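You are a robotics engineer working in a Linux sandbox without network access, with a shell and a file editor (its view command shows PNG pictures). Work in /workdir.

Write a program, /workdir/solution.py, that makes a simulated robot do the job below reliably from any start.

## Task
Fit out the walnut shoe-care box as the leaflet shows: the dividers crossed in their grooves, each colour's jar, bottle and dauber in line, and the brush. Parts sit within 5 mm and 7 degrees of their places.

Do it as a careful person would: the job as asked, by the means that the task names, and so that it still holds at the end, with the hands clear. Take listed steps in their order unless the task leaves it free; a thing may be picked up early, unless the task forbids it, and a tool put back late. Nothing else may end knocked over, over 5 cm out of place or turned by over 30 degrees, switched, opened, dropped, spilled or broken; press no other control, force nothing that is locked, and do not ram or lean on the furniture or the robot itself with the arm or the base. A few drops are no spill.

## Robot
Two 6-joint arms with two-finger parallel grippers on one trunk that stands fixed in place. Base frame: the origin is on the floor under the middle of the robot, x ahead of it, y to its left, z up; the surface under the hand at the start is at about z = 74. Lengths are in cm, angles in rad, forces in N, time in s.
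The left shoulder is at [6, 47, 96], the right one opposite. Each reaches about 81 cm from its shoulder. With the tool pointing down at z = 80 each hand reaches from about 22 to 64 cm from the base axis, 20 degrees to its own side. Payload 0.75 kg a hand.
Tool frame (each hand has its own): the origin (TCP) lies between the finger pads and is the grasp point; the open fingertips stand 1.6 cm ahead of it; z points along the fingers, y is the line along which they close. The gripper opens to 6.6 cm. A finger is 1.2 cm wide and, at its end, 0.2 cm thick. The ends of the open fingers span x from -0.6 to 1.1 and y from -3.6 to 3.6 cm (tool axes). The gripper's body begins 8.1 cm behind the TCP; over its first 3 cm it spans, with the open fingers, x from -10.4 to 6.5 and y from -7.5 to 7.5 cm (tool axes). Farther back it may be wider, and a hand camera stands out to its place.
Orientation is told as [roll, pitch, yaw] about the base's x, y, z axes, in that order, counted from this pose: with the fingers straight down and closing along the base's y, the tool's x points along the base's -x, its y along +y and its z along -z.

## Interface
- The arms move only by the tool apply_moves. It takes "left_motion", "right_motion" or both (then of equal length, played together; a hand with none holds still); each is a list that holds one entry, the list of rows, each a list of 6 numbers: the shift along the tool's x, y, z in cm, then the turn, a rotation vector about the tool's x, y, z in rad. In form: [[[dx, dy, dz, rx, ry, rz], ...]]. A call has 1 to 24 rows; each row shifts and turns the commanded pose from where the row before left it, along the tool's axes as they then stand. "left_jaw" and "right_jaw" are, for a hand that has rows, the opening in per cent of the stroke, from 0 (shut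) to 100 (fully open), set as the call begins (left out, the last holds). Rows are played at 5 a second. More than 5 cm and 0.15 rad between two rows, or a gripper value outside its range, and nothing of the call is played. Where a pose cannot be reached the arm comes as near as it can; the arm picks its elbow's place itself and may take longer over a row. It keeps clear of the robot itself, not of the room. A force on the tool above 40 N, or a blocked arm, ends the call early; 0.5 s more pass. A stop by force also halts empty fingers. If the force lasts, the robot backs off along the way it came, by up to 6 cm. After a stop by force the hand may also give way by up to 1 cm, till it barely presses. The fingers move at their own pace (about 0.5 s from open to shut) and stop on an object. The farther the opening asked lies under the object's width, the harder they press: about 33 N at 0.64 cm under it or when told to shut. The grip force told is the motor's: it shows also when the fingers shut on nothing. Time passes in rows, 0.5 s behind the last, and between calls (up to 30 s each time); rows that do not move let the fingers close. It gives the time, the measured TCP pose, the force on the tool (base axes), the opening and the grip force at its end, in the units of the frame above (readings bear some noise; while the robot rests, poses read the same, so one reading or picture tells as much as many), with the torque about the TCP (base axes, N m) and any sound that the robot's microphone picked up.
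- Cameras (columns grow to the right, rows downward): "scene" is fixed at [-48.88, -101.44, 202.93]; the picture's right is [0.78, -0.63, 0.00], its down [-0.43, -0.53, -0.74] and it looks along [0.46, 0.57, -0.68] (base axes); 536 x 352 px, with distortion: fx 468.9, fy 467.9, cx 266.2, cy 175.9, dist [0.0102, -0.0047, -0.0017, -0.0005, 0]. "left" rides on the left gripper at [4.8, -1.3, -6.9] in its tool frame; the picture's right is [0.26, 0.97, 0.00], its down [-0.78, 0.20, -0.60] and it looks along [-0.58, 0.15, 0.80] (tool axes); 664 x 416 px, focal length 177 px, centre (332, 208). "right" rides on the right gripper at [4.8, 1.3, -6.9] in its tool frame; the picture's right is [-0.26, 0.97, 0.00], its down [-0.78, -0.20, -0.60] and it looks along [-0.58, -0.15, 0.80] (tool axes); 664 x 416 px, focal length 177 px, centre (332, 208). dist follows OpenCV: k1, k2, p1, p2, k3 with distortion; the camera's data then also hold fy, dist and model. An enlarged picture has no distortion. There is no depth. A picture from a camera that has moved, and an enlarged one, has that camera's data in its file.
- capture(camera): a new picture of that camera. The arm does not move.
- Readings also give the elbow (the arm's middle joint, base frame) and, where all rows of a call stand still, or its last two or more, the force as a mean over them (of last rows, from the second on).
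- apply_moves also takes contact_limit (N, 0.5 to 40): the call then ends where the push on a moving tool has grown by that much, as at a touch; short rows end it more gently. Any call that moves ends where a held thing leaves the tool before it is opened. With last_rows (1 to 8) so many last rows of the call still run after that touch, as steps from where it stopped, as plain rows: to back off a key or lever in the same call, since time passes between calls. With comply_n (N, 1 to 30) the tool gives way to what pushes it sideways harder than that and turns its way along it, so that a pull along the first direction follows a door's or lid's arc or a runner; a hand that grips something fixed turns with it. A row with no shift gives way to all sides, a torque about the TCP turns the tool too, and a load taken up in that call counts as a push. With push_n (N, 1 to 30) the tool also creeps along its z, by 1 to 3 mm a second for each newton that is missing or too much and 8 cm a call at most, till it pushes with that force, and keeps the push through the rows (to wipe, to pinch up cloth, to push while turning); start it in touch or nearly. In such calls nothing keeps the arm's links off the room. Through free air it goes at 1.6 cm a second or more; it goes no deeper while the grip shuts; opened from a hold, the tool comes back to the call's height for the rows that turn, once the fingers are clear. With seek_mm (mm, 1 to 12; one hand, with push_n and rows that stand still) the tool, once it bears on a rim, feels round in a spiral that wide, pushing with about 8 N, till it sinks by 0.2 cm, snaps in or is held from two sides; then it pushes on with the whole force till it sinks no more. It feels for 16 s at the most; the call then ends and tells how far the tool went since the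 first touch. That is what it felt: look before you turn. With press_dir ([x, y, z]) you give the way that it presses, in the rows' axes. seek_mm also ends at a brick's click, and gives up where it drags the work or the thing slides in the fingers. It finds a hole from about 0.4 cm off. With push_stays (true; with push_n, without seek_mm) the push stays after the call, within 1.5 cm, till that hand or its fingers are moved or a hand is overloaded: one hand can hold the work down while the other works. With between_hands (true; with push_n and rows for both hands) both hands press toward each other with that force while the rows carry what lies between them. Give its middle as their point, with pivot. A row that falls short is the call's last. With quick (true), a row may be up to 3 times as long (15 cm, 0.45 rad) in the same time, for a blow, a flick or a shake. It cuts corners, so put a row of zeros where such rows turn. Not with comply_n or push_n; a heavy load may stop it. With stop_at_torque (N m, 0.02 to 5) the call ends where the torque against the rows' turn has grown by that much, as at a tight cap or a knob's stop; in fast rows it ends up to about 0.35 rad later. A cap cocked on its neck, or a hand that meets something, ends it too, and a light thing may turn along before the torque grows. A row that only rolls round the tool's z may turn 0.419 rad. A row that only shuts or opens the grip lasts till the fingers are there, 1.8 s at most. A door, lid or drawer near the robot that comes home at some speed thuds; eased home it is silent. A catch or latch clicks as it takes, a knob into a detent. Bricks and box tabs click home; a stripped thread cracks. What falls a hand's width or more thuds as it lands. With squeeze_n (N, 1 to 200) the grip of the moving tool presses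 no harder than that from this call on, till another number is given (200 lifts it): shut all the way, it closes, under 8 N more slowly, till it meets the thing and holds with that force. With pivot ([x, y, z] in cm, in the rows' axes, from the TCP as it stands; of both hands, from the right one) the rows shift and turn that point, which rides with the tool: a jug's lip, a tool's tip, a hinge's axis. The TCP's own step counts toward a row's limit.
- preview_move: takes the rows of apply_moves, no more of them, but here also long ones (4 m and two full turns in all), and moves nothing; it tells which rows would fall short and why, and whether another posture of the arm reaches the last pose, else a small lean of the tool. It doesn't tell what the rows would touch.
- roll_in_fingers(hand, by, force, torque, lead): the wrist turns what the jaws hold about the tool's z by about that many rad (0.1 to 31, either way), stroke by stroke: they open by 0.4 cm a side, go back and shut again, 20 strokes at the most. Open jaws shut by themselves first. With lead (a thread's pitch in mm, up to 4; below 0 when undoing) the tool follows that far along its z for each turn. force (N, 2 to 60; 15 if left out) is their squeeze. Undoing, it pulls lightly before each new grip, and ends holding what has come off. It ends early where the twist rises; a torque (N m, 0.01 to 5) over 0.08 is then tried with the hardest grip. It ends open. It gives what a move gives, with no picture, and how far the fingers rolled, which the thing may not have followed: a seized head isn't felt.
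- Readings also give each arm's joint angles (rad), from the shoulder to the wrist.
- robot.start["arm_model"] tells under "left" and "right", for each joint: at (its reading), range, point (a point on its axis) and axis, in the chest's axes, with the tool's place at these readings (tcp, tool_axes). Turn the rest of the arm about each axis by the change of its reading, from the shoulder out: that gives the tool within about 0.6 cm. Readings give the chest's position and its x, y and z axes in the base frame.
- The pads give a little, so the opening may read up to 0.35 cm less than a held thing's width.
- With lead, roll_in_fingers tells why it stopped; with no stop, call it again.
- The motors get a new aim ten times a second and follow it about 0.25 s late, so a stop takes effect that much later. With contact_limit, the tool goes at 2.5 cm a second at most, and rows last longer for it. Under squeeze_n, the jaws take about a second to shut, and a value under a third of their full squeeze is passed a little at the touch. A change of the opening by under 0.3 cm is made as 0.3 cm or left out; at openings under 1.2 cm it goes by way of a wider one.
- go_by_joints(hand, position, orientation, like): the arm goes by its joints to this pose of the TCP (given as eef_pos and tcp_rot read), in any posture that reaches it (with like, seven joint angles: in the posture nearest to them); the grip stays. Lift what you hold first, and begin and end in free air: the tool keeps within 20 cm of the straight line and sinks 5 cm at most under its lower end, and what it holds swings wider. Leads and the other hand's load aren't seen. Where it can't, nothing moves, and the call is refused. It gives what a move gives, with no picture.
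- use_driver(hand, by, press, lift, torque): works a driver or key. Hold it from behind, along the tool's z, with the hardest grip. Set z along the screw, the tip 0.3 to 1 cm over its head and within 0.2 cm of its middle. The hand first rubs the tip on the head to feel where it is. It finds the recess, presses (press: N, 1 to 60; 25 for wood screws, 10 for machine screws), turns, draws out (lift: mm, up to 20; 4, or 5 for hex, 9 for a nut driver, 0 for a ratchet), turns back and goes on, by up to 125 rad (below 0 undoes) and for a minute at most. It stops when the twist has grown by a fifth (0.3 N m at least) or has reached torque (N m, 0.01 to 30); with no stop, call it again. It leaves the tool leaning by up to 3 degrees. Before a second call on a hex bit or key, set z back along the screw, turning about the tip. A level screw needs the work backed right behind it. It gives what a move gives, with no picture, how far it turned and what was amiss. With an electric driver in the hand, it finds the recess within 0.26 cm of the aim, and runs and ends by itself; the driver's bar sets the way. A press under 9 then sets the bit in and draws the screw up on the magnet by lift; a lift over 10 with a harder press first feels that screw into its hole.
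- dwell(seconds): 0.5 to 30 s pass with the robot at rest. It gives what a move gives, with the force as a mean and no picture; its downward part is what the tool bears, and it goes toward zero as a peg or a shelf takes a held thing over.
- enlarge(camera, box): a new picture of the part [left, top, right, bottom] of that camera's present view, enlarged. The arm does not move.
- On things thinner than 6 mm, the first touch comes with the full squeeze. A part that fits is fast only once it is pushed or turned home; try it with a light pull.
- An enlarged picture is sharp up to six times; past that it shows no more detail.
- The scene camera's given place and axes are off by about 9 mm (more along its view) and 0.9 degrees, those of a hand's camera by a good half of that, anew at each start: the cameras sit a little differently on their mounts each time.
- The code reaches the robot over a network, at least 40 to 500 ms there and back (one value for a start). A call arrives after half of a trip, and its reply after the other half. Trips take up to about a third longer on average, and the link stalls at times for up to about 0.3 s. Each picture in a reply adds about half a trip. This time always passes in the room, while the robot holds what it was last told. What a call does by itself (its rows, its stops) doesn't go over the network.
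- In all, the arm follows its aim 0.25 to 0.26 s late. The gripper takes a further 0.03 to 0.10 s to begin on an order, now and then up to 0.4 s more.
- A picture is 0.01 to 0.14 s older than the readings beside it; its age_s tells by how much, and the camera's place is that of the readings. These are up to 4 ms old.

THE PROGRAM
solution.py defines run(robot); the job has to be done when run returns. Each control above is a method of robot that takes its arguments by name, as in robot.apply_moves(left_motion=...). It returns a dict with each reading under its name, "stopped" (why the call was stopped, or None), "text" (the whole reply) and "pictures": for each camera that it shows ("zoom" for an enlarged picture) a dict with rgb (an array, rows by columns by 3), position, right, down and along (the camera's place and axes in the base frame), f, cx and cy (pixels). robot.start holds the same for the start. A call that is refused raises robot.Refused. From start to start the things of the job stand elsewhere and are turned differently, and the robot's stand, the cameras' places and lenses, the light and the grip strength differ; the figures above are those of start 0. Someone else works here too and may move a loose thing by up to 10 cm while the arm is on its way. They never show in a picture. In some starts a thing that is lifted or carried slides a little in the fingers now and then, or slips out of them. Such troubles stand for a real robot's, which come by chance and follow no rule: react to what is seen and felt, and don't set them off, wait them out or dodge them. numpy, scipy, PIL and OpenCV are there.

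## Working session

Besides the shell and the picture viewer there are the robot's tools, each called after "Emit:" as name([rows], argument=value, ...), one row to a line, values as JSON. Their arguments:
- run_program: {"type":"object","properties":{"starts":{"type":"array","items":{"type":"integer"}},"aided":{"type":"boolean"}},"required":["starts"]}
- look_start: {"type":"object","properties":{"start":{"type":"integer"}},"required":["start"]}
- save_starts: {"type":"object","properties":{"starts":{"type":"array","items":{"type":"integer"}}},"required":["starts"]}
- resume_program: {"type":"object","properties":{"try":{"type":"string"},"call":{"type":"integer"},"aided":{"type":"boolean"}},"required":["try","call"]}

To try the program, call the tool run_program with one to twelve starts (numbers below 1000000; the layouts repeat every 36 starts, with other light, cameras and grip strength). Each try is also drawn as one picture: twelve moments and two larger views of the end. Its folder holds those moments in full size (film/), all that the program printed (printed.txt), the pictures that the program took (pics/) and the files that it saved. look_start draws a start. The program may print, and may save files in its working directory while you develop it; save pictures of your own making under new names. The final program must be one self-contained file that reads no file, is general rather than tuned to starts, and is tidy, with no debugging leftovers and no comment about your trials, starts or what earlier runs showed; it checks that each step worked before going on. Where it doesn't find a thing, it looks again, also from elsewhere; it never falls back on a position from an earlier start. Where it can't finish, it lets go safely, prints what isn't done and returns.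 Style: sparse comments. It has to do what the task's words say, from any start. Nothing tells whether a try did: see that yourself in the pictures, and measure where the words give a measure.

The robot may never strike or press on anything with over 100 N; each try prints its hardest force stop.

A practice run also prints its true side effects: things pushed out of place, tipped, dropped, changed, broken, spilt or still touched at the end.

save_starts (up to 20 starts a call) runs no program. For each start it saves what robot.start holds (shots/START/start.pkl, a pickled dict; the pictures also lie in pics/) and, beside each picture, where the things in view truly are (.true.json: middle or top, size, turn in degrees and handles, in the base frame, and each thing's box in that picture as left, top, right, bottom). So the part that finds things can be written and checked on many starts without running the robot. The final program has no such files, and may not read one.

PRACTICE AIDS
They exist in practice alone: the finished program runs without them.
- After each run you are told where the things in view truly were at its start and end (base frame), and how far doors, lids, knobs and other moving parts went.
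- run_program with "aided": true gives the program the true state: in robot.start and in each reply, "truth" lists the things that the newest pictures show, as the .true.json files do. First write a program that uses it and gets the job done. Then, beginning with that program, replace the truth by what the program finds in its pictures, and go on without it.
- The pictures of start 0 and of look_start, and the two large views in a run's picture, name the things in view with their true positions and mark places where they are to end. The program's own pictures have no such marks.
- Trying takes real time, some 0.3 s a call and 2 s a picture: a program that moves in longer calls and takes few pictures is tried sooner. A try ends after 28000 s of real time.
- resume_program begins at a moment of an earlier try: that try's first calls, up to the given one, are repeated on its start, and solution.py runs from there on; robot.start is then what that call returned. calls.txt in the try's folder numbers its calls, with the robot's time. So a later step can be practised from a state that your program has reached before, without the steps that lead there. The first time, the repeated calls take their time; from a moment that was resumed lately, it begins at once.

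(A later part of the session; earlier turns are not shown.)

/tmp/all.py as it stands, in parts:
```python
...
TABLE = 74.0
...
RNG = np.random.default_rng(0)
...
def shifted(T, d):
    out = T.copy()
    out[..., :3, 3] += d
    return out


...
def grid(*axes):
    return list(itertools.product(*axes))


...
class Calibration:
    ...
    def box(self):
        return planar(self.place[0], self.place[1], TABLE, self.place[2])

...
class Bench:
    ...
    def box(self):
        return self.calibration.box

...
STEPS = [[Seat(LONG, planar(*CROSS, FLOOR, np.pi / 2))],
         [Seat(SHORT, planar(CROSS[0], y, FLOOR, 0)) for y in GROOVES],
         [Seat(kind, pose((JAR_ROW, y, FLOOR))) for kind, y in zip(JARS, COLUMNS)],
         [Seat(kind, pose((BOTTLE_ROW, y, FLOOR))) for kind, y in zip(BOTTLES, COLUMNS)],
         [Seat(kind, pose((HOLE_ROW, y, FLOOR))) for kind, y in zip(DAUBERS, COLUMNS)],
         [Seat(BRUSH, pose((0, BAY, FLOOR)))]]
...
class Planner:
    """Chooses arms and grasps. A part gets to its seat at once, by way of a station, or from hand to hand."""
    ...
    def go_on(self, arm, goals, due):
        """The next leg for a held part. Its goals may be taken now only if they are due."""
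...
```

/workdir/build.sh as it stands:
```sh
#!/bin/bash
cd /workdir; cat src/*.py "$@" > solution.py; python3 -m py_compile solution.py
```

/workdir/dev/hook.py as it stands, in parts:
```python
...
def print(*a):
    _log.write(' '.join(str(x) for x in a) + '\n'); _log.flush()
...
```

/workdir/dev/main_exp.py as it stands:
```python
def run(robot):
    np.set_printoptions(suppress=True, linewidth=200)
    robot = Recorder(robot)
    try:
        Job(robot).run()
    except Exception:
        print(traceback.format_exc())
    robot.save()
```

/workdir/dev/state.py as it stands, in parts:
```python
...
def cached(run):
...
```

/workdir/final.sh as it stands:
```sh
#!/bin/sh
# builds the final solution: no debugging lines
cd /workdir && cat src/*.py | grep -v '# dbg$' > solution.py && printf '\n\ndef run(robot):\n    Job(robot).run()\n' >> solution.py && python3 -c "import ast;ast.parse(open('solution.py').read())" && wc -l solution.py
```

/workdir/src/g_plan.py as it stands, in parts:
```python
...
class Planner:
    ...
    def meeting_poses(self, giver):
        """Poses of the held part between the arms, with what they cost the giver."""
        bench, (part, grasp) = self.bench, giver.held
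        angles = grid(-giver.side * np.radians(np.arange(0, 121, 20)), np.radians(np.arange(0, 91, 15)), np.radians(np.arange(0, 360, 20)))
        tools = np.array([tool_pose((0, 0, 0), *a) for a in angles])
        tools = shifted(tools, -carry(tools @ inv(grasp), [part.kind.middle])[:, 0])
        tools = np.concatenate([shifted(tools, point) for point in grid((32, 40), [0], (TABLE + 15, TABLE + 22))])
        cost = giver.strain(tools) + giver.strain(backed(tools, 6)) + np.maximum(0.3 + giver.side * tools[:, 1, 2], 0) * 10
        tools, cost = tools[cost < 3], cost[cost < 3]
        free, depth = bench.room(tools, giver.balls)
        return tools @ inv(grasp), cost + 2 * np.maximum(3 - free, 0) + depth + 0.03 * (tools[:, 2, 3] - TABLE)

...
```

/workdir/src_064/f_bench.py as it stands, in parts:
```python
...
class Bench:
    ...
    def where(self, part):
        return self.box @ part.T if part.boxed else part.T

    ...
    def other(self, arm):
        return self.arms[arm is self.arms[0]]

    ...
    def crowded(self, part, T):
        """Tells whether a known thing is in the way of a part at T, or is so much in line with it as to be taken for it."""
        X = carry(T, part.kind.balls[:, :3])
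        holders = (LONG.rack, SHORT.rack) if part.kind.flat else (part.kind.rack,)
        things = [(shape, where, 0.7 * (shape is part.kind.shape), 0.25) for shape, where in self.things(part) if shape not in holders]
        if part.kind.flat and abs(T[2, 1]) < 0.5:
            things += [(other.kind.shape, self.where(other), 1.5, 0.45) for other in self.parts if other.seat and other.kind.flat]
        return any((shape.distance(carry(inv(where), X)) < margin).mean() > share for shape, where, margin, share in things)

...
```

```bash
cd /workdir && cat dev/t75.py | head -20; python3 dev/t75.py 065_start2441 31 32 33 34; sed -n 98,108p runs/065_start2441/calls.txt | cut -c1-250
```

```text
from state import *
P=pictures(sys.argv[1]); ims=[]
for k in map(int,sys.argv[2:]):
    print(k,P[k-1][0],[(t['name'][:5],t['centre'],t['yaw'],t['tilt']) for t in P[k-1][3] if 'divider' in t['name']])
    im=cv2.imdecode(P[k-1][1]['rgb'],1)[:330,60:604,::-1].copy(); cv2.putText(im,str(k),(5,20),0,.7,(0,255,255),2); ims.append(im)
ims+=[ims[0]*0]*(-len(ims)%3)
cv2.imwrite('/workdir/view/a.png',np.vstack([np.hstack(ims[i:i+3]) for i in range(0,len(ims),3)]))
31 left [('long ', [39.7, 4.8, 79.0], -90.0, 106), ('short', [41.7, -22.3, 76.5], -5.0, 0), ('short', [41.3, -26.5, 76.5], -5.0, 0), ('short', [41.0, -30.7, 76.5], -5.0, 0)]
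32 left [('long ', [32.2, 0.3, 88.9], -98.0, 85), ('short', [41.7, -22.3, 76.5], -5.0, 0), ('short', [41.3, -26.5, 76.5], -5.0, 0), ('short', [41.0, -30.7, 76.5], -5.0, 0)]
33 right [('long ', [32.1, 0.4, 89.0], -98.0, 85), ('short', [41.7, -22.3, 76.5], -5.0, 0), ('short', [41.3, -26.5, 76.5], -5.0, 0), ('short', [41.0, -30.7, 76.5], -5.0, 0)]
34 right [('long ', [32.1, 0.3, 89.1], -98.0, 84), ('short', [41.7, -22.3, 76.5], -5.0, 0), ('short', [41.3, -26.5, 76.5], -5.0, 0), ('short', [41.0, -30.7, 76.5], -5.0, 0)]
98 235.4 s capture
99 240.0 s apply_moves
100 242.0 s apply_moves
101 242.0 s capture
102 243.9 s apply_moves
103 244.0 s capture
104 245.9 s apply_moves
105 247.6 s apply_moves
106 248.8 s apply_moves
107 251.3 s apply_moves
108 252.3 s apply_moves
```

View /workdir/view/a.png

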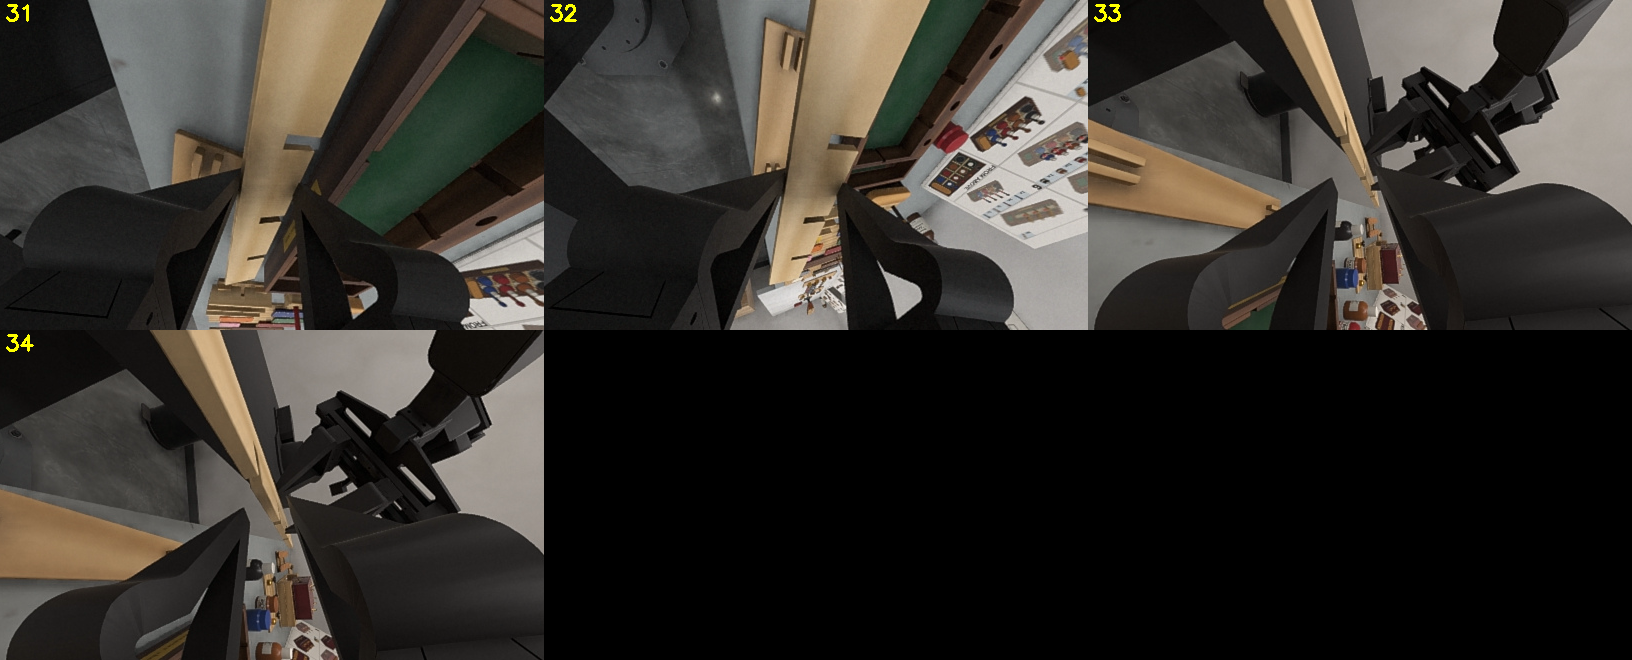

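```bash
cd /workdir && sed -n 200,262p runs/065_start2441/log.txt | grep -v "box fit\|call " | cut -c1-200; cat dev/t92.py | head -40
```

```text
   find long divider 28 0.97 0 [ 36.27 -46.75  74.46   0.03   1.     0.05]
   find long divider 28 0.89 0 [ 36.25 -46.65  74.38   0.01   1.     0.02]
   find long divider 28 0.85 0 [ 36.25 -46.65  74.37   0.01   1.     0.01]
   find long divider 28 0.84 0 [ 36.24 -46.66  74.35   0.01   1.     0.01]
   find long divider 28 0.88 0 [ 36.21 -46.76  74.31  -0.    -1.    -0.04]
   find long divider 28 1.03 0 [ 36.26 -46.69  74.32  -0.02  -1.     0.04]
   find long divider 28 0.98 0 [ 36.24 -46.7   74.4   -0.02  -1.     0.03]
   find long divider 28 0.85 0 [ 36.24 -46.66  74.36   0.01   1.     0.02]
   find long divider 28 0.86 0 [ 36.24 -46.65  74.36  -0.01  -1.     0.02]
   find long divider 28 1.03 0 [ 50.26 -26.69  75.66   0.     0.     1.  ]
  pick long divider right lean 32 cost 3.5  
  confirm long divider right score 0.14 off [ 0.25 -0.61  0.08  0.    0.   -0.05]
   down [-0.004  0.088 -0.073  0.001  0.002  0.002]
   opening 0.34 [-0.014  0.078 -0.063  0.001  0.002  0.002]
   lifted [0.39, 0.4] 79 [-0.124 -0.108 -0.279  0.008  0.039 -0.019]
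   held [0.5, 0.58] 65 [-0.303 -0.067 -0.527  0.011  0.009 -0.013]
   hover [-0.229 -0.082 -1.128  0.001 -0.005  0.001]
   work 3.7 2.8 left 2.84 [-0.062 -0.16  -2.837 -0.001 -0.003  0.001]
   work 2.8 2.3 left 2.27 [-0.001 -0.159 -2.267 -0.005  0.001 -0.003]
   work 2.3 -0.3 left -0.15 [ 0.012 -0.237  0.146 -0.001  0.003 -0.001]
  placed long divider [-0.01 -0.   -0.   -0.01  0.   -0.05]
   find long divider 28 0.98 0 [34.14 -4.8  74.48 -0.01 -1.   -0.02]
from t72 import *
run='061_start2432'; b=cached(run)
b.calibration.put_box(planar(42.7,-10.3,TABLE,math.radians(2)))
b.put(b.parts[0],b.where(STEPS[0][0]))
shorts=sorted(b.parts[1:4],key=lambda p:-p.last[1]); print([p.last.round(2) for p in shorts])
part=shorts[0]
for p,s in zip(shorts[1:],STEPS[1][1:]): b.put(p,b.where(s)); p.seat=s
T=max((lying(part.kind,(27.6,-32.9,75.8),3,57,sign) for sign in (1,-1)),key=lambda T:T[1,2]*np.sign(T[2,2]))
b.put(part,T); print(T.round(2)); b.review_racks(part); print(len(b.racks),len(part.ousted),b.room(part.T[None],part.kind.balls,part)[0])
show(b,part,'  ')
pl=Planner(b); arm=b.arms[1]; kind=part.kind
cost=pl.costs(arm,part,T,kind.spare)+kind.spare.awkward
tools=T@kind.turns[:,None]@kind.spare.poses; balls=gripper_balls(arm.side,kind.spare.gape); balls=balls[balls[:,3]<1.5]; balls[:,3]*=.5
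for t in range(2):
  for g in range(len(kind.spare.poses)):
    U=tools[t,g]
    if U[2,2]<-.4: 
        c=carry(U,CONTACT); f=b.room(U[None],balls,part)[0][0]
        if f>-0.3: print(t,g,c.round(1),U[:3,2].round(2),round(f,2),round(cost[t,g],1),round(float(arm.strain(U)),1))
```

```bash
cd /workdir && cp -r src src_065 && python3 - <<'E'
import re
p='src/g_plan.py'; s=open(p).read()
s=s.replace('''        """Poses of the held part between the arms, with what they cost the giver."""''','''        """Poses of the held part between the arms and over the table, with what they cost the giver."""''')
s=s.replace('''        tools = np.concatenate([shifted(tools, point) for point in grid((32, 40), [0], (TABLE + 15, TABLE + 22))])
''','''        nearest = max(32, bench.ground.front + 4)
        tools = np.concatenate([shifted(tools, point) for point in grid((nearest, nearest + 7), [0], (TABLE + 15, TABLE + 22))])
''')
open(p,'w').write(s)
p='src/f_bench.py'; s=open(p).read()
s=s.replace('''            things += [(other.kind.shape, self.where(other), 1.5, 0.45) for other in self.parts if other.seat and other.kind.flat]
''','''            others = [other for other in self.parts if other.kind.flat and other.T is not None and other is not part]
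            things += [(other.kind.shape, self.where(other), *((1.5, 0.45) if other.seat else (0.7, 0.25))) for other in others]
''')
open(p,'w').write(s)
E
diff -r src src_065; ls dev | tr '\n' ' '; cat dev/t72.py; ls dev/drop*.py; for f in dev/drop.py dev/drop2.py; do echo "== $f"; cat $f; done
```

```text
diff -r src/f_bench.py src_065/f_bench.py
245,246c245
<             others = [other for other in self.parts if other.kind.flat and other.T is not None and other is not part]
<             things += [(other.kind.shape, self.where(other), *((1.5, 0.45) if other.seat else (0.7, 0.25))) for other in others]
---
>             things += [(other.kind.shape, self.where(other), 1.5, 0.45) for other in self.parts if other.seat and other.kind.flat]
diff -r src/g_plan.py src_065/g_plan.py
193c193
<         """Poses of the held part between the arms and over the table, with what they cost the giver."""
---
>         """Poses of the held part between the arms, with what they cost the giver."""
198,199c198
<         nearest = max(32, bench.ground.front + 4)
<         tools = np.concatenate([shifted(tools, point) for point in grid((nearest, nearest + 7), [0], (TABLE + 15, TABLE + 22))])
---
>         tools = np.concatenate([shifted(tools, point) for point in grid((32, 40), [0], (TABLE + 15, TABLE + 22))])
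Tw.npy boxfits.pkl cache cases.py cmd_exp.py drop.py drop2.py drop3.py e1.py ed.py endcheck.py endcheck2.py exp_base.py grounds.pkl hook.py joints.py judge.py last_dev_solution.py lastpics.py levels.pkl lib.py light.pkl lint.py m1.py m2.pkl m2.py m3.py main_exp.py main_map.py margins.py meas.py mont.py mounts.pkl moved.py offs.npy pics.py plot.py poses16.pkl scene1.npy scenes.py shades.pkl sheet.py state.py survey_exp.py t1.py t10.py t11.py t12.py t13.py t14.py t15.py t16.py t17.py t18.py t19.py t2.py t20.py t21.py t22.py t23.py t24.py t25.py t26.py t27.py t28.py t3.py t30.py t31.py t32.py t33.py t34.py t35.py t36.py t37.py t38.py t39.py t4.py t40.py t41.py t42.py t43.py t44.py t45.py t46.py t47.py t48.py t49.py t5.py t50.py t51.py t52.py t53.py t54.py t55.py t56.py t57.py t58.py t59.py t6.py t60.py t61.py t62.py t63.py t64.py t65.py t66.py t67.py t7.py t70.py t71.py t72.py t73.py t74.py t75.py t76.py t77.py t78.py t79.py t8.py t80.py t81.py t82.py t83.py t9.py t90.py t91.py t92.py t93.py t94.py t95.py views9.py from state import *
def lying(kind,c,yaw,tilt,sign=1):
    return planar(*c,math.radians(yaw))@pose(R=turn([math.radians(tilt)*sign,0,0]))@pose(-kind.middle)
def show(b,part,tag):
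    for vain in (0,1):
        part.vain=[part.last]*vain
        pl=Planner(b); t=time.time(); leg=pl.drag(part); lift=pl.lift(part,b.where(part))
        print(tag,'vain',vain,'lift',round(lift.cost,1),np.r_[lift.grasp[:3,3],(b.where(part)@lift.turns[0]@lift.grasp)[:3,2],skew(lift.grasp)].round(2) if np.isfinite(lift.cost) else '','drag',leg and round(leg.cost,1),round(time.time()-t,1),'s',leg and (leg.arm.hand,leg.route[0,:3,2].round(2),(leg.route[-1]-leg.route[0])[:3,3].round(1),len(leg.route)))
if __name__=='__main__':
  for run in ('052_start2401','052_start2402','052_start2403','052_start2404','052_start2405'):
    b=cached(run); P=pictures(run); seen=set()
    for _,_,_,truth in P[20:]:
        for t in truth:
            if 'divider' in t['name'] and 45<t['tilt']<135 and t['centre'][2]<76.3:
                key=t['name'][:5]
                if key in seen: continue
                seen.add(key); part=b.parts[0] if 'long' in key else min(b.parts[1:4],key=lambda p:np.linalg.norm(p.last-t['centre']))
                old=part.T
                for sign in (1,-1):
                    b.put(part,lying(part.kind,t['centre'],t['yaw'],t['tilt'],sign))
                    print(run,key,t['centre'],t['yaw'],t['tilt'],'up',part.T[2,:3].round(2),'box',b.box[:2,3].round(1),round(math.degrees(heading(b.box[:3,0]))),'room',b.room(part.T[None],part.kind.balls,part)[0].round(2))
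                    if b.room(part.T[None],part.kind.balls,part)[0][0]>-0.5: show(b,part,'   ')
                    if t['tilt']==90: break
                b.put(part,old)
dev/drop.py
dev/drop2.py
dev/drop3.py
== dev/drop.py


# ---- practice only: lets go of a part so that it lands lying
import os, re
_number = int(re.findall(r'start(\d+)', os.getcwd())[-1]) if re.findall(r'start(\d+)', os.getcwd()) else -1
_todo = list(SCENES.get(_number, []))
print('cwd', os.getcwd(), _todo)
_plain_pick = Job.pick
def _pick(self, leg):
    _plain_pick(self, leg)
    name = leg.part.kind.name
    for word in _todo:
        if word in name:
            _todo.remove(word)
            arm, kind, bench = leg.arm, leg.part.kind, self.bench
            here = arm.load; best = None
            for _ in range(400):
                a, r = RNG.uniform(0, 6.28), RNG.uniform(0, 9) if kind not in DAUBERS else RNG.uniform(1.2, 3)
                axis = here[:3, 0] * RNG.choice([-1, 1]) if not kind.round else np.array([np.cos(a * 7), np.sin(a * 7), 0])
                T = about(carry(here, kind.middle), axis * (0.25 if kind in DAUBERS else 1.0 if kind in JARS + [BRUSH] else 0.6), (r * np.cos(a), r * np.sin(a), 0)) @ arm.tool
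                cost = arm.strain(T) + 0.1 * r - 2 * min(bench.room(shifted(T, -3 * UP)[None], arm.balls)[0][0], 2) + 9 * (not bench.ground.bears((T @ inv(arm.held[1]))[None], kind.balls)[0] and kind not in DAUBERS)
                if best is None or cost < best[0]: best = cost, T
            arm.glide(best[1], 1.0, False)
            print('DROP', name, carry(arm.load, kind.middle).round(1))
            arm.grip(OPEN)
    if arm_dropped(leg): raise Stopped('dropped')
def arm_dropped(leg): return leg.arm.jaw == OPEN
Job.pick = _pick
== dev/drop2.py


# ---- practice only: lets go of dividers so that they land lying, beside the rack or over the box; ends after the dividers
import os, re
_number = int(re.findall(r'start(\d+)', os.getcwd())[-1]) if re.findall(r'start(\d+)', os.getcwd()) else -1
_todo = ["long", "short"]
_plain_pick, _plain_advance = Job.pick, Job.advance
_rng = np.random.default_rng(max(_number, 0))
def _pick(self, leg):
    _plain_pick(self, leg)
    name = leg.part.kind.name
    for word in _todo:
        if word in name:
            _todo.remove(word)
            arm, kind, bench = leg.arm, leg.part.kind, self.bench
            if _number % 2:
                here = arm.load; best = None
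                for _ in range(400):
                    a, r = _rng.uniform(0, 6.28), _rng.uniform(0, 9)
                    T = about(carry(here, kind.middle), here[:3, 0] * _rng.choice([-1, 1]) * 0.6, (r * np.cos(a), r * np.sin(a), 0)) @ arm.tool
                    cost = arm.strain(T) + 0.1 * r - 2 * min(bench.room(shifted(T, -3 * UP)[None], arm.balls)[0][0], 2) + 9 * (not bench.ground.bears((T @ inv(arm.held[1]))[None], kind.balls)[0])
                    if best is None or cost < best[0]: best = cost, T
                arm.glide(best[1], 1.0, False)
            else:
                goal = arm.angles(shifted(bench.where(leg.seat) @ leg.turns[1] @ arm.held[1], 7 * UP))[0]
                t = _rng.uniform(0.55, 0.95)
                T = arm.true_pose(arm.now * (1 - t) + goal * t); T[2, 3] = arm.true_pose(goal)[2, 3]
                bench.travel(arm, arm.angles(T)[0])
            print('DROP', name, carry(arm.load, kind.middle).round(1))
            arm.grip(OPEN)
            raise Stopped('dropped')
Job.pick = _pick
Job.advance = lambda self: STEPS[1] not in self.checked and _plain_advance(self)
```

```bash
cd /workdir && ./build.sh dev/hook.py dev/drop3.py dev/main_exp.py && cat > dev/t96.py <<'E'
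from t72 import *
for run in sys.argv[1:]:
    b=cached(run); real=b.ground.front; print(run,'front',round(real,1),'box',b.box[:2,3].round(1))
    for k in (0,1,4,8,12,16):
        part=b.parts[k]; kind=part.kind; old=part.T; part.T=None
        goals=[s for st in STEPS for s in st if s.kind is kind]
        for arm in b.arms:
            gs=RNG.choice(np.flatnonzero(~kind.spare.canted),3,replace=False); out=[]
            for g in gs:
                arm.held,arm.grips=(part,kind.spare.poses[g]),kind.spare; arm.opening=kind.spare.width
                row=[]
                for front in (20,real):
                    pl=Planner(b); orig=pl.meeting_poses
                    def mp(giver,front=front,orig=orig):
                        b.ground.front=front
                        try: return orig(giver)
                        finally: b.ground.front=real
                    pl.meeting_poses=mp
                    row.append(round(float(pl.go_on(arm,goals,True).cost),1))
                out.append(row)
            arm.held=None
            print('  ',kind.name,arm.hand,out)
        part.T=old
E
cd dev && timeout 550 python3 t96.py 065_start2441 065_start2435 2>&1 | tail -40
```

```text
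065_start2441 front 36.4 box [51.4  1.8]
   long divider left [[15.3, 15.6], [14.6, 14.6], [14.9, 14.8]]
   long divider right [[14.3, 14.2], [13.8, 13.8], [13.8, 13.8]]
   short divider left [[14.9, 14.8], [14.6, 14.6], [15.1, 15.2]]
   short divider right [[13.9, 13.8], [13.7, 13.8], [14.0, 14.1]]
   black bottle left [[16.3, 16.3], [16.8, 16.8], [16.2, 16.2]]
   black bottle right [[13.4, 13.4], [13.8, 13.8], [13.6, 13.6]]
   black jar left [[15.5, 15.7], [15.0, 15.0], [15.5, 15.6]]
   black jar right [[13.7, 13.8], [13.3, 13.2], [13.0, 13.0]]
   black dauber left [[20.8, 20.8], [21.3, 21.3], [20.8, 20.8]]
   black dauber right [[13.4, 13.3], [13.5, 13.3], [14.1, 14.0]]
   brush left [[15.3, 15.5], [18.4, 18.4], [15.2, 15.2]]
   brush right [[23.2, 23.3], [20.3, 20.4], [20.4, 20.4]]
065_start2435 front 36.7 box [52.3  0.9]
   long divider left [[14.8, 14.7], [15.1, 15.2], [15.1, 15.0]]
   long divider right [[14.2, 14.3], [14.1, 14.1], [13.8, 13.8]]
   short divider left [[14.7, 14.7], [14.2, 14.4], [14.9, 14.8]]
   short divider right [[14.1, 14.2], [13.9, 13.8], [13.7, 13.7]]
   black bottle left [[16.8, 16.8], [16.5, 16.4], [16.3, 16.3]]
   black bottle right [[13.4, 13.4], [13.6, 13.6], [13.3, 13.3]]
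   black jar left [[15.9, 15.8], [15.3, 15.5], [15.3, 15.6]]
   black jar right [[13.3, 13.3], [13.5, 13.4], [13.1, 13.1]]
   black dauber left [[21.7, 21.6], [20.9, 20.9], [20.7, 20.6]]
   black dauber right [[13.6, 13.5], [13.8, 13.7], [13.6, 13.5]]
   brush left [[15.3, 15.5], [15.2, 15.1], [15.9, 15.9]]
   brush right [[3.0, 2.9], [2.5, 2.5], [3.1, 3.2]]
```

Emit:
run_program(starts=[2441,2443,2444,2445], aided=true)

```text
start 2441: the program ran to its end; ended at 616 s after 249 calls; force stops 0; side effects: none; picture: runs/066_start2441/film.png
truly, at the start (base frame, cm): walnut shoe-care box middle [51.5, 1.8, 76.2], turned -90.0 degrees; long divider middle [36.5, 1.4, 76.5], turned -105.0 degrees; short divider middle [41.7, -22.3, 76.5], turned -5.0 degrees; short divider middle [41.3, -26.5, 76.5], turned -5.0 degrees; short divider middle [41.0, -30.7, 76.5], turned -5.0 degrees; black polish jar middle [73.8, 32.1, 76.6], turned 17.0 degrees; black tint bottle middle [38.9, 23.5, 78.2], turned -109.0 degrees; black dauber middle [66.5, -27.9, 79.8], turned -96.0 degrees; brown polish jar middle [49.3, 34.0, 76.6], turned -9.0 degrees; brown tint bottle middle [60.0, 31.2, 78.2], turned -109.0 degrees; brown dauber middle [58.2, -27.0, 79.8], turned -96.0 degrees; red polish jar middle [64.8, -4.8, 76.6], turned 105.0 degrees; red tint bottle middle [61.2, 23.5, 78.2], turned -68.0 degrees; red dauber middle [54.0, -26.6, 79.8], turned -96.0 degrees; blue polish jar middle [50.2, 26.1, 76.6], turned 157.0 degrees; blue tint bottle middle [65.3, 15.5, 78.2], turned 55.0 degrees
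truly, at the end (base frame, cm): walnut shoe-care box middle [51.5, 1.8, 76.2], turned -90.0 degrees; long divider middle [50.4, 4.5, 76.7], turned -90.0 degrees; short divider middle [50.4, -1.2, 76.7], turned 0.0 degrees; short divider middle [50.3, 4.6, 76.7], turned 0.0 degrees; short divider middle [50.4, 10.4, 76.7], turned 0.0 degrees; black polish jar middle [73.8, 32.1, 76.6], turned 17.0 degrees; black tint bottle middle [38.9, 23.5, 78.2], turned -109.0 degrees; black dauber middle [66.5, -27.9, 79.8], turned -96.0 degrees; brown polish jar middle [49.3, 34.0, 76.6], turned -9.0 degrees; brown tint bottle middle [60.0, 31.2, 78.2], turned -109.0 degrees; brown dauber middle [58.2, -27.0, 79.8], turned -96.0 degrees; red polish jar middle [64.8, -4.8, 76.6], turned 105.0 degrees; red tint bottle middle [61.2, 23.5, 78.2], turned -68.0 degrees; red dauber middle [54.0, -26.6, 79.8], turned -96.0 degrees; blue polish jar middle [50.2, 26.1, 76.6], turned 157.0 degrees; blue tint bottle middle [65.3, 15.5, 78.2], turned 55.0 degrees

start 2443: the program ran to its end; ended at 717 s after 284 calls; force stops 0; side effects: none; picture: runs/066_start2443/film.png
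truly, at the start (base frame, cm): walnut shoe-care box middle [40.8, -1.5, 76.2], turned -93.0 degrees; long divider middle [26.6, -5.7, 76.5], turned -81.0 degrees; short divider middle [28.4, -25.1, 76.5], turned -3.0 degrees; short divider middle [28.2, -29.3, 76.5], turned -3.0 degrees; short divider middle [28.0, -33.5, 76.5], turned -3.0 degrees; black polish jar middle [44.3, 20.7, 76.6], turned 91.0 degrees; black tint bottle middle [36.4, 26.3, 78.2], turned -44.0 degrees; black dauber middle [54.1, -35.0, 79.8], turned -85.0 degrees; brown polish jar middle [28.2, 15.1, 76.6], turned 100.0 degrees; brown tint bottle middle [62.0, 25.0, 78.2], turned 84.0 degrees; brown dauber middle [45.8, -35.8, 79.8], turned -85.0 degrees; red polish jar middle [56.5, 3.3, 76.6], turned -46.0 degrees; red tint bottle middle [26.1, 27.3, 78.2], turned 55.0 degrees; red dauber middle [41.6, -36.2, 79.8], turned -85.0 degrees; blue polish jar middle [58.2, 36.5, 76.6], turned -52.0 degrees; blue tint bottle middle [47.9, 28.7, 78.2], turned -105.0 degrees
truly, at the end (base frame, cm): walnut shoe-care box middle [40.7, -1.5, 76.2], turned -93.0 degrees; long divider middle [39.8, 1.3, 76.7], turned -93.0 degrees; short divider middle [40.0, 7.0, 76.7], turned 177.0 degrees; short divider middle [39.4, -4.6, 76.7], turned 177.0 degrees; short divider middle [39.7, 1.2, 76.7], turned 177.0 degrees; black polish jar middle [44.3, 20.7, 76.6], turned 91.0 degrees; black tint bottle middle [36.4, 26.3, 78.2], turned -44.0 degrees; black dauber middle [54.1, -35.0, 79.8], turned -85.0 degrees; brown polish jar middle [28.2, 15.1, 76.6], turned 100.0 degrees; brown tint bottle middle [62.0, 25.0, 78.2], turned 84.0 degrees; brown dauber middle [45.8, -35.8, 79.8], turned -85.0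 degrees; red polish jar middle [56.5, 3.3, 76.6], turned -46.0 degrees; red tint bottle middle [26.1, 27.3, 78.2], turned 55.0 degrees; red dauber middle [41.6, -36.2, 79.8], turned -85.0 degrees; blue polish jar middle [58.2, 36.5, 76.6], turned -52.0 degrees; blue tint bottle middle [47.9, 28.7, 78.2], turned -105.0 degrees

start 2444: the program ran to its end; ended at 979 s after 360 calls; force stops 0; side effects: none; picture: runs/066_start2444/film.png
truly, at the start (base frame, cm): walnut shoe-care box middle [48.0, -3.1, 76.2], turned -90.0 degrees; long divider middle [34.7, -2.9, 76.5], turned -81.0 degrees; short divider middle [34.0, -21.5, 76.5], turned 0.0 degrees; short divider middle [34.0, -25.7, 76.5], turned 0.0 degrees; short divider middle [34.0, -29.9, 76.5], turned 0.0 degrees; black polish jar middle [68.5, 29.8, 76.6], turned 32.0 degrees; black tint bottle middle [42.6, 25.2, 78.2], turned 11.0 degrees; black dauber middle [58.2, -35.3, 79.8], turned -95.0 degrees; brown polish jar middle [31.9, 18.6, 76.6], turned 169.0 degrees; brown tint bottle middle [63.5, 5.5, 78.2], turned 56.0 degrees; brown dauber middle [49.8, -34.6, 79.8], turned -95.0 degrees; red polish jar middle [60.6, 14.2, 76.6], turned 116.0 degrees; red tint bottle middle [26.8, 29.5, 78.2], turned -174.0 degrees; red dauber middle [45.6, -34.2, 79.8], turned -95.0 degrees; blue polish jar middle [42.5, 16.8, 76.6], turned -64.0 degrees; blue tint bottle middle [52.9, 27.7, 78.2], turned 26.0 degrees
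truly, at the end (base frame, cm): walnut shoe-care box middle [47.9, -3.1, 76.2], turned -90.0 degrees; long divider middle [46.9, -0.3, 76.7], turned -90.0 degrees; short divider middle [46.9, 5.5, 76.7], turned 0.0 degrees; short divider middle [46.8, -6.1, 76.7], turned 0.0 degrees; short divider middle [46.9, -0.3, 76.7], turned -180.0 degrees; black polish jar middle [68.5, 29.8, 76.6], turned 32.0 degrees; black tint bottle middle [42.6, 25.2, 78.2], turned 11.0 degrees; black dauber middle [58.2, -35.3, 79.8], turned -95.0 degrees; brown polish jar middle [31.9, 18.6, 76.6], turned 169.0 degrees; brown tint bottle middle [63.5, 5.5, 78.2], turned 56.0 degrees; brown dauber middle [49.8, -34.6, 79.8], turned -95.0 degrees; red polish jar middle [60.6, 14.2, 76.6], turned 116.0 degrees; red tint bottle middle [26.8, 29.5, 78.2], turned -174.0 degrees; red dauber middle [45.6, -34.2, 79.8], turned -95.0 degrees; blue polish jar middle [42.5, 16.8, 76.6], turned -64.0 degrees; blue tint bottle middle [52.9, 27.7, 78.2], turned 26.0 degrees

start 2445: the program ran to its end; ended at 752 s after 261 calls; force stops 0; side effects: none; picture: runs/066_start2445/film.png
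truly, at the start (base frame, cm): walnut shoe-care box middle [48.9, -3.0, 76.2], turned 89.0 degrees; long divider middle [27.2, 4.0, 76.5], turned -80.0 degrees; short divider middle [28.6, -14.5, 76.5], turned 5.0 degrees; short divider middle [29.0, -18.7, 76.5], turned 5.0 degrees; short divider middle [29.4, -22.9, 76.5], turned 5.0 degrees; black polish jar middle [44.2, 24.7, 76.6], turned 171.0 degrees; black tint bottle middle [35.0, 34.6, 78.2], turned 17.0 degrees; black dauber middle [53.6, -26.1, 79.8], turned -88.0 degrees; brown polish jar middle [27.4, 20.9, 76.6], turned -122.0 degrees; brown tint bottle middle [59.9, 37.1, 78.2], turned -79.0 degrees; brown dauber middle [45.2, -26.4, 79.8], turned -88.0 degrees; red polish jar middle [52.3, 21.1, 76.6], turned 58.0 degrees; red tint bottle middle [25.6, 32.2, 78.2], turned 116.0 degrees; red dauber middle [41.0, -26.5, 79.8], turned -88.0 degrees; blue polish jar middle [35.6, 25.9, 76.6], turned -62.0 degrees; blue tint bottle middle [62.2, 28.4, 78.2], turned -59.0 degrees
truly, at the end (base frame, cm): walnut shoe-care box middle [49.5, -2.7, 76.2], turned 89.0 degrees; long divider middle [50.6, -5.5, 76.7], turned 89.0 degrees; short divider middle [50.5, -11.3, 76.7], turned -1.0 degrees; short divider middle [50.6, 0.3, 76.7], turned 179.0 degrees; short divider middle [50.6, -5.5, 76.7], turned 179.0 degrees; black polish jar middle [44.2, 24.7, 76.6], turned 171.0 degrees; black tint bottle middle [35.0, 34.6, 78.2], turned 17.0 degrees; black dauber middle [53.6, -26.1, 79.8], turned -88.0 degrees; brown tint bottle middle [59.9, 37.1, 78.2], turned -79.0 degrees; brown dauber middle [45.2, -26.4, 79.8], turned -88.0 degrees; red polish jar middle [52.3, 21.1, 76.6], turned 58.0 degrees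; red dauber middle [41.0, -26.5, 79.8], turned -88.0 degrees; blue polish jar middle [35.6, 25.9, 76.6], turned -62.0 degrees; blue tint bottle middle [62.2, 28.4, 78.2], turned -59.0 degrees; blue dauber middle [49.4, -26.2, 79.8], turned -88.0 degrees; buffing brush middle [69.6, -31.6, 76.5], turned 140.0 degrees
```

```bash
cd /workdir; for d in runs/066_*; do echo == $d; grep -nE "DROP|MISHAP|  drag|spare|Not in|Trace|take" $d/log.txt | cut -c1-170; done
```

```text
== runs/066_start2441
62:DROP long divider 0.2 [41.3  7.5 77.9]
64:MISHAP dropped opening 3.85 [41.6  9.9 79.9]
76:  drag long divider left cost 13.9 [42.   7.4 74.8] [-4.1 -3.9  0. ] 5 True
80:   dragged [-0.74  0.02 -0.04  0.01  0.01 -0.01] [-1.0, 4.6, 8.3]
89:  pick long divider left lean 10 cost 13.0  spare
100:  take long divider right score 0.57 off [-0.57 -0.24  0.55  0.02  0.03  0.01] cost 15.4
102:  take long divider right score 0.51 off [ 0.57  0.12  0.14  0.   -0.01 -0.03] cost 15.4
129:DROP short divider 0.2 [40.9 -4.3 78.2]
131:MISHAP dropped opening 3.82 [41.7 -7.4 80.1]
179:  drag short divider right cost 13.2 [40.8 -4.5 74.3] [-3.  -1.1  0. ] 4 False
183:   dragged [-0.47 -0.39 -0.07 -0.01  0.02  0.  ] [3.8, 5.0, 2.0]
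192:  pick short divider right lean 10 cost 12.7  spare
203:  take short divider left score 0.58 off [-0.01 -0.08  0.21 -0.01 -0.01  0.  ] cost 13.8
205:  take short divider left score 0.59 off [ 0.08  0.16  0.17 -0.   -0.    0.  ] cost 13.8
226:Not in place: black jar, brown jar, red jar, blue jar, black bottle, brown bottle, red bottle, blue bottle, black dauber, brown dauber, red dauber, blue dauber, brush
== runs/066_start2443
61:DROP long divider 0.1 [30.8 -1.7 77.6]
63:MISHAP dropped opening 3.72 [31.1 -4.4 79.8]
75:  drag long divider left cost 13.8 [31.2 -1.8 74.8] [-2.9  2.1  0. ] 4 True
79:   dragged [-0.3   0.38 -0.05  0.02  0.01  0.  ] [2.4, -5.1, 0.1]
88:  pick long divider left lean 10 cost 15.1  spare
99:  take long divider right score 0.76 off [-0.04  0.12 -0.01 -0.   -0.02  0.  ] cost 13.6
101:  take long divider right score 0.7 off [ 0.01  0.05 -0.01  0.   -0.01 -0.01] cost 13.6
127:DROP short divider 0.1 [30.1 -2.7 77.4]
129:MISHAP dropped opening 3.8 [30.5 -5.2 79.5]
202:  drag short divider right cost 14.3 [30.5 -3.  74.2] [-2.1  6.   0. ] 7 False
206:   dragged [-0.48 -0.14  0.06 -0.01  0.01 -0.  ] [0.0, -3.3, 5.0]
215:  pick short divider right lean 0 cost 14.8  spare
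226:  take short divider left score 0.64 off [ 0.   -0.2   0.08 -0.    0.01  0.01] cost 13.9
228:  take short divider left score 0.63 off [ 0.02 -0.02 -0.02  0.01 -0.   -0.01] cost 13.9
249:Not in place: black jar, brown jar, red jar, blue jar, black bottle, brown bottle, red bottle, blue bottle, black dauber, brown dauber, red dauber, blue dauber, brush
== runs/066_start2444
61:DROP long divider 0.1 [36.5 -2.6 79.4]
63:MISHAP dropped opening 4.0 [37.6 -5.5 81.3]
75:  drag long divider right cost 13.5 [38.7 -2.1 74.8] [-6.  4.  0.] 7 True
79:   dragged [-0.78 -0.01 -0.09 -0.01  0.02 -0.  ] [0.7, -6.0, 8.5]
88:  pick long divider right lean 10 cost 13.0  spare
99:  take long divider left score 0.62 off [ 0.07 -0.06  0.14  0.   -0.    0.  ] cost 14.0
101:  take long divider left score 0.56 off [ 0.01 -0.22 -0.03 -0.01  0.01  0.01] cost 14.0
128:DROP short divider 0.1 [ 33.8 -19.4  79. ]
130:MISHAP dropped opening 4.0 [ 31.1 -18.3  80.8]
188:  pick short divider right lean 20 cost 15.4  spare
195:MISHAP the fingers missed the short divider opening 0.0 [ 34.5 -18.2  76.8]
196:  pick short divider right lean 30 cost 16.6  spare
202:MISHAP the fingers missed the short divider opening 0.0 [ 30.2 -17.8  76.7]
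210:  pick short divider right lean 0 cost 19.4  spare
217:MISHAP the fingers missed the short divider opening 0.0 [ 28.7 -17.9  76.5]
218:  pick short divider right lean 0 cost 18.8  spare
225:MISHAP the fingers missed the short divider opening 0.0 [ 38.4 -17.5  76.4]
244:  drag short divider right cost 16.0 [ 33.7 -17.2  74.2] [0.1 2.  0. ] 3 False
247:   dragged [-0.17  0.01  0.03 -0.    0.    0.  ] [-2.3, -3.9, 6.3]
256:  pick short divider right lean 0 cost 13.3  spare
267:  take short divider left score 0.69 off [-0.01  0.05  0.15  0.01  0.03 -0.01] cost 13.8
269:  take short divider left score 0.71 off [ 0.05 -0.02 -0.07 -0.   -0.01  0.01] cost 13.8
298:Not in place: black jar, brown jar, red jar, blue jar, black bottle, brown bottle, red bottle, blue bottle, black dauber, brown dauber, red dauber, blue dauber, brush
== runs/066_start2445
61:DROP long divider 0.1 [39.1 -7.4 77.4]
63:MISHAP dropped opening 3.76 [ 39.6 -10.1  79.8]
71:  pick long divider right lean 0 cost 13.3  spare
82:  take long divider left score 0.71 off [ 0.13 -0.05  0.01  0.   -0.01  0.01] cost 15.6
84:  take long divider left score 0.63 off [ 0.03 -0.07 -0.   -0.    0.    0.  ] cost 15.6
112:DROP short divider 0.5 [39.1 -8.3 77.8]
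114:MISHAP dropped opening 3.84 [ 39.8 -11.   79.8]
177:  drag short divider right cost 13.9 [39.7 -8.6 74.2] [-3.3  2.6  0. ] 4 False
181:   dragged [-0.4  -0.28 -0.1  -0.01  0.02  0.  ] [1.0, 1.0, -0.2]
190:  pick short divider right lean 10 cost 13.2  spare
201:  take short divider left score 0.64 off [-0.02 -0.1  -0.09 -0.01 -0.    0.01] cost 14.3
203:  take short divider left score 0.65 off [-0.01 -0.    0.02  0.   -0.   -0.01] cost 14.3
224:Not in place: black jar, brown jar, red jar, blue jar, black bottle, brown bottle, red bottle, blue bottle, black dauber, brown dauber, red dauber, blue dauber, brush
```

```bash
cd /workdir && cp -r src src_066 && ./final.sh && python3 dev/lint.py; cp solution.py final_067.py; grep -nE "dbg|truth|open\(|import " solution.py; cat dev/endcheck.py
```

```text
2184 solution.py
defined once only: []
attrs never read: set()
longest line 147
2:import collections
3:import functools
4:import itertools
5:import math
7:import cv2
8:import numpy as np
9:from scipy.spatial.transform import Rotation
"""Reads lines: start | box x y yaw | long x y z yaw | 3 shorts x y z yaw | then x y z of jar,bottle,dauber per colour (blue: no dauber)."""
import sys,numpy as np
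names=[c+' '+k for c in ('black','brown','red','blue') for k in ('jar','bottle','dauber')][:11]
seats=[(x,y,z) for y in (11.45,5.65,-0.15,-5.95) for x,z in ((-4,77.65),(1.8,79.2),(6.2,80.2))][:11]
for line in sys.stdin:
    if not line.strip(): continue
    v=[float(x) for x in line.replace('|',' ').replace(',',' ').split()]
    s,(bx,by,yaw),v=int(v[0]),v[1:4],v[4:]
    a=np.radians(yaw+90); R=np.array([[np.cos(a),np.sin(a)],[-np.sin(a),np.cos(a)]])
    loc=lambda p:np.r_[R@(np.array(p[:2])-(bx,by)),p[2]]
    out=[(np.linalg.norm(loc(v[:3])-(-1.1,2.75,76.7)),'long')]; ang=[abs((v[3]-yaw+90)%180-90)]
    used=set()
    for i in range(3):
        p=v[4+4*i:8+4*i]; e=[np.linalg.norm(loc(p)-(-1.1,y,76.7)) for y in (8.55,2.75,-3.05)]
        used.add(int(np.argmin(e))); out.append((min(e),'short')); ang.append(abs((p[3]-yaw)%180-90))
    for i,(n,S) in enumerate(zip(names,seats)): out.append((np.linalg.norm(loc(v[16+3*i:19+3*i])-S),n))
    print(s,len(v)==49,len(used)==3,[(round(float(e),2),n) for e,n in sorted(out)[-3:]],'divider turn',max(ang))
```

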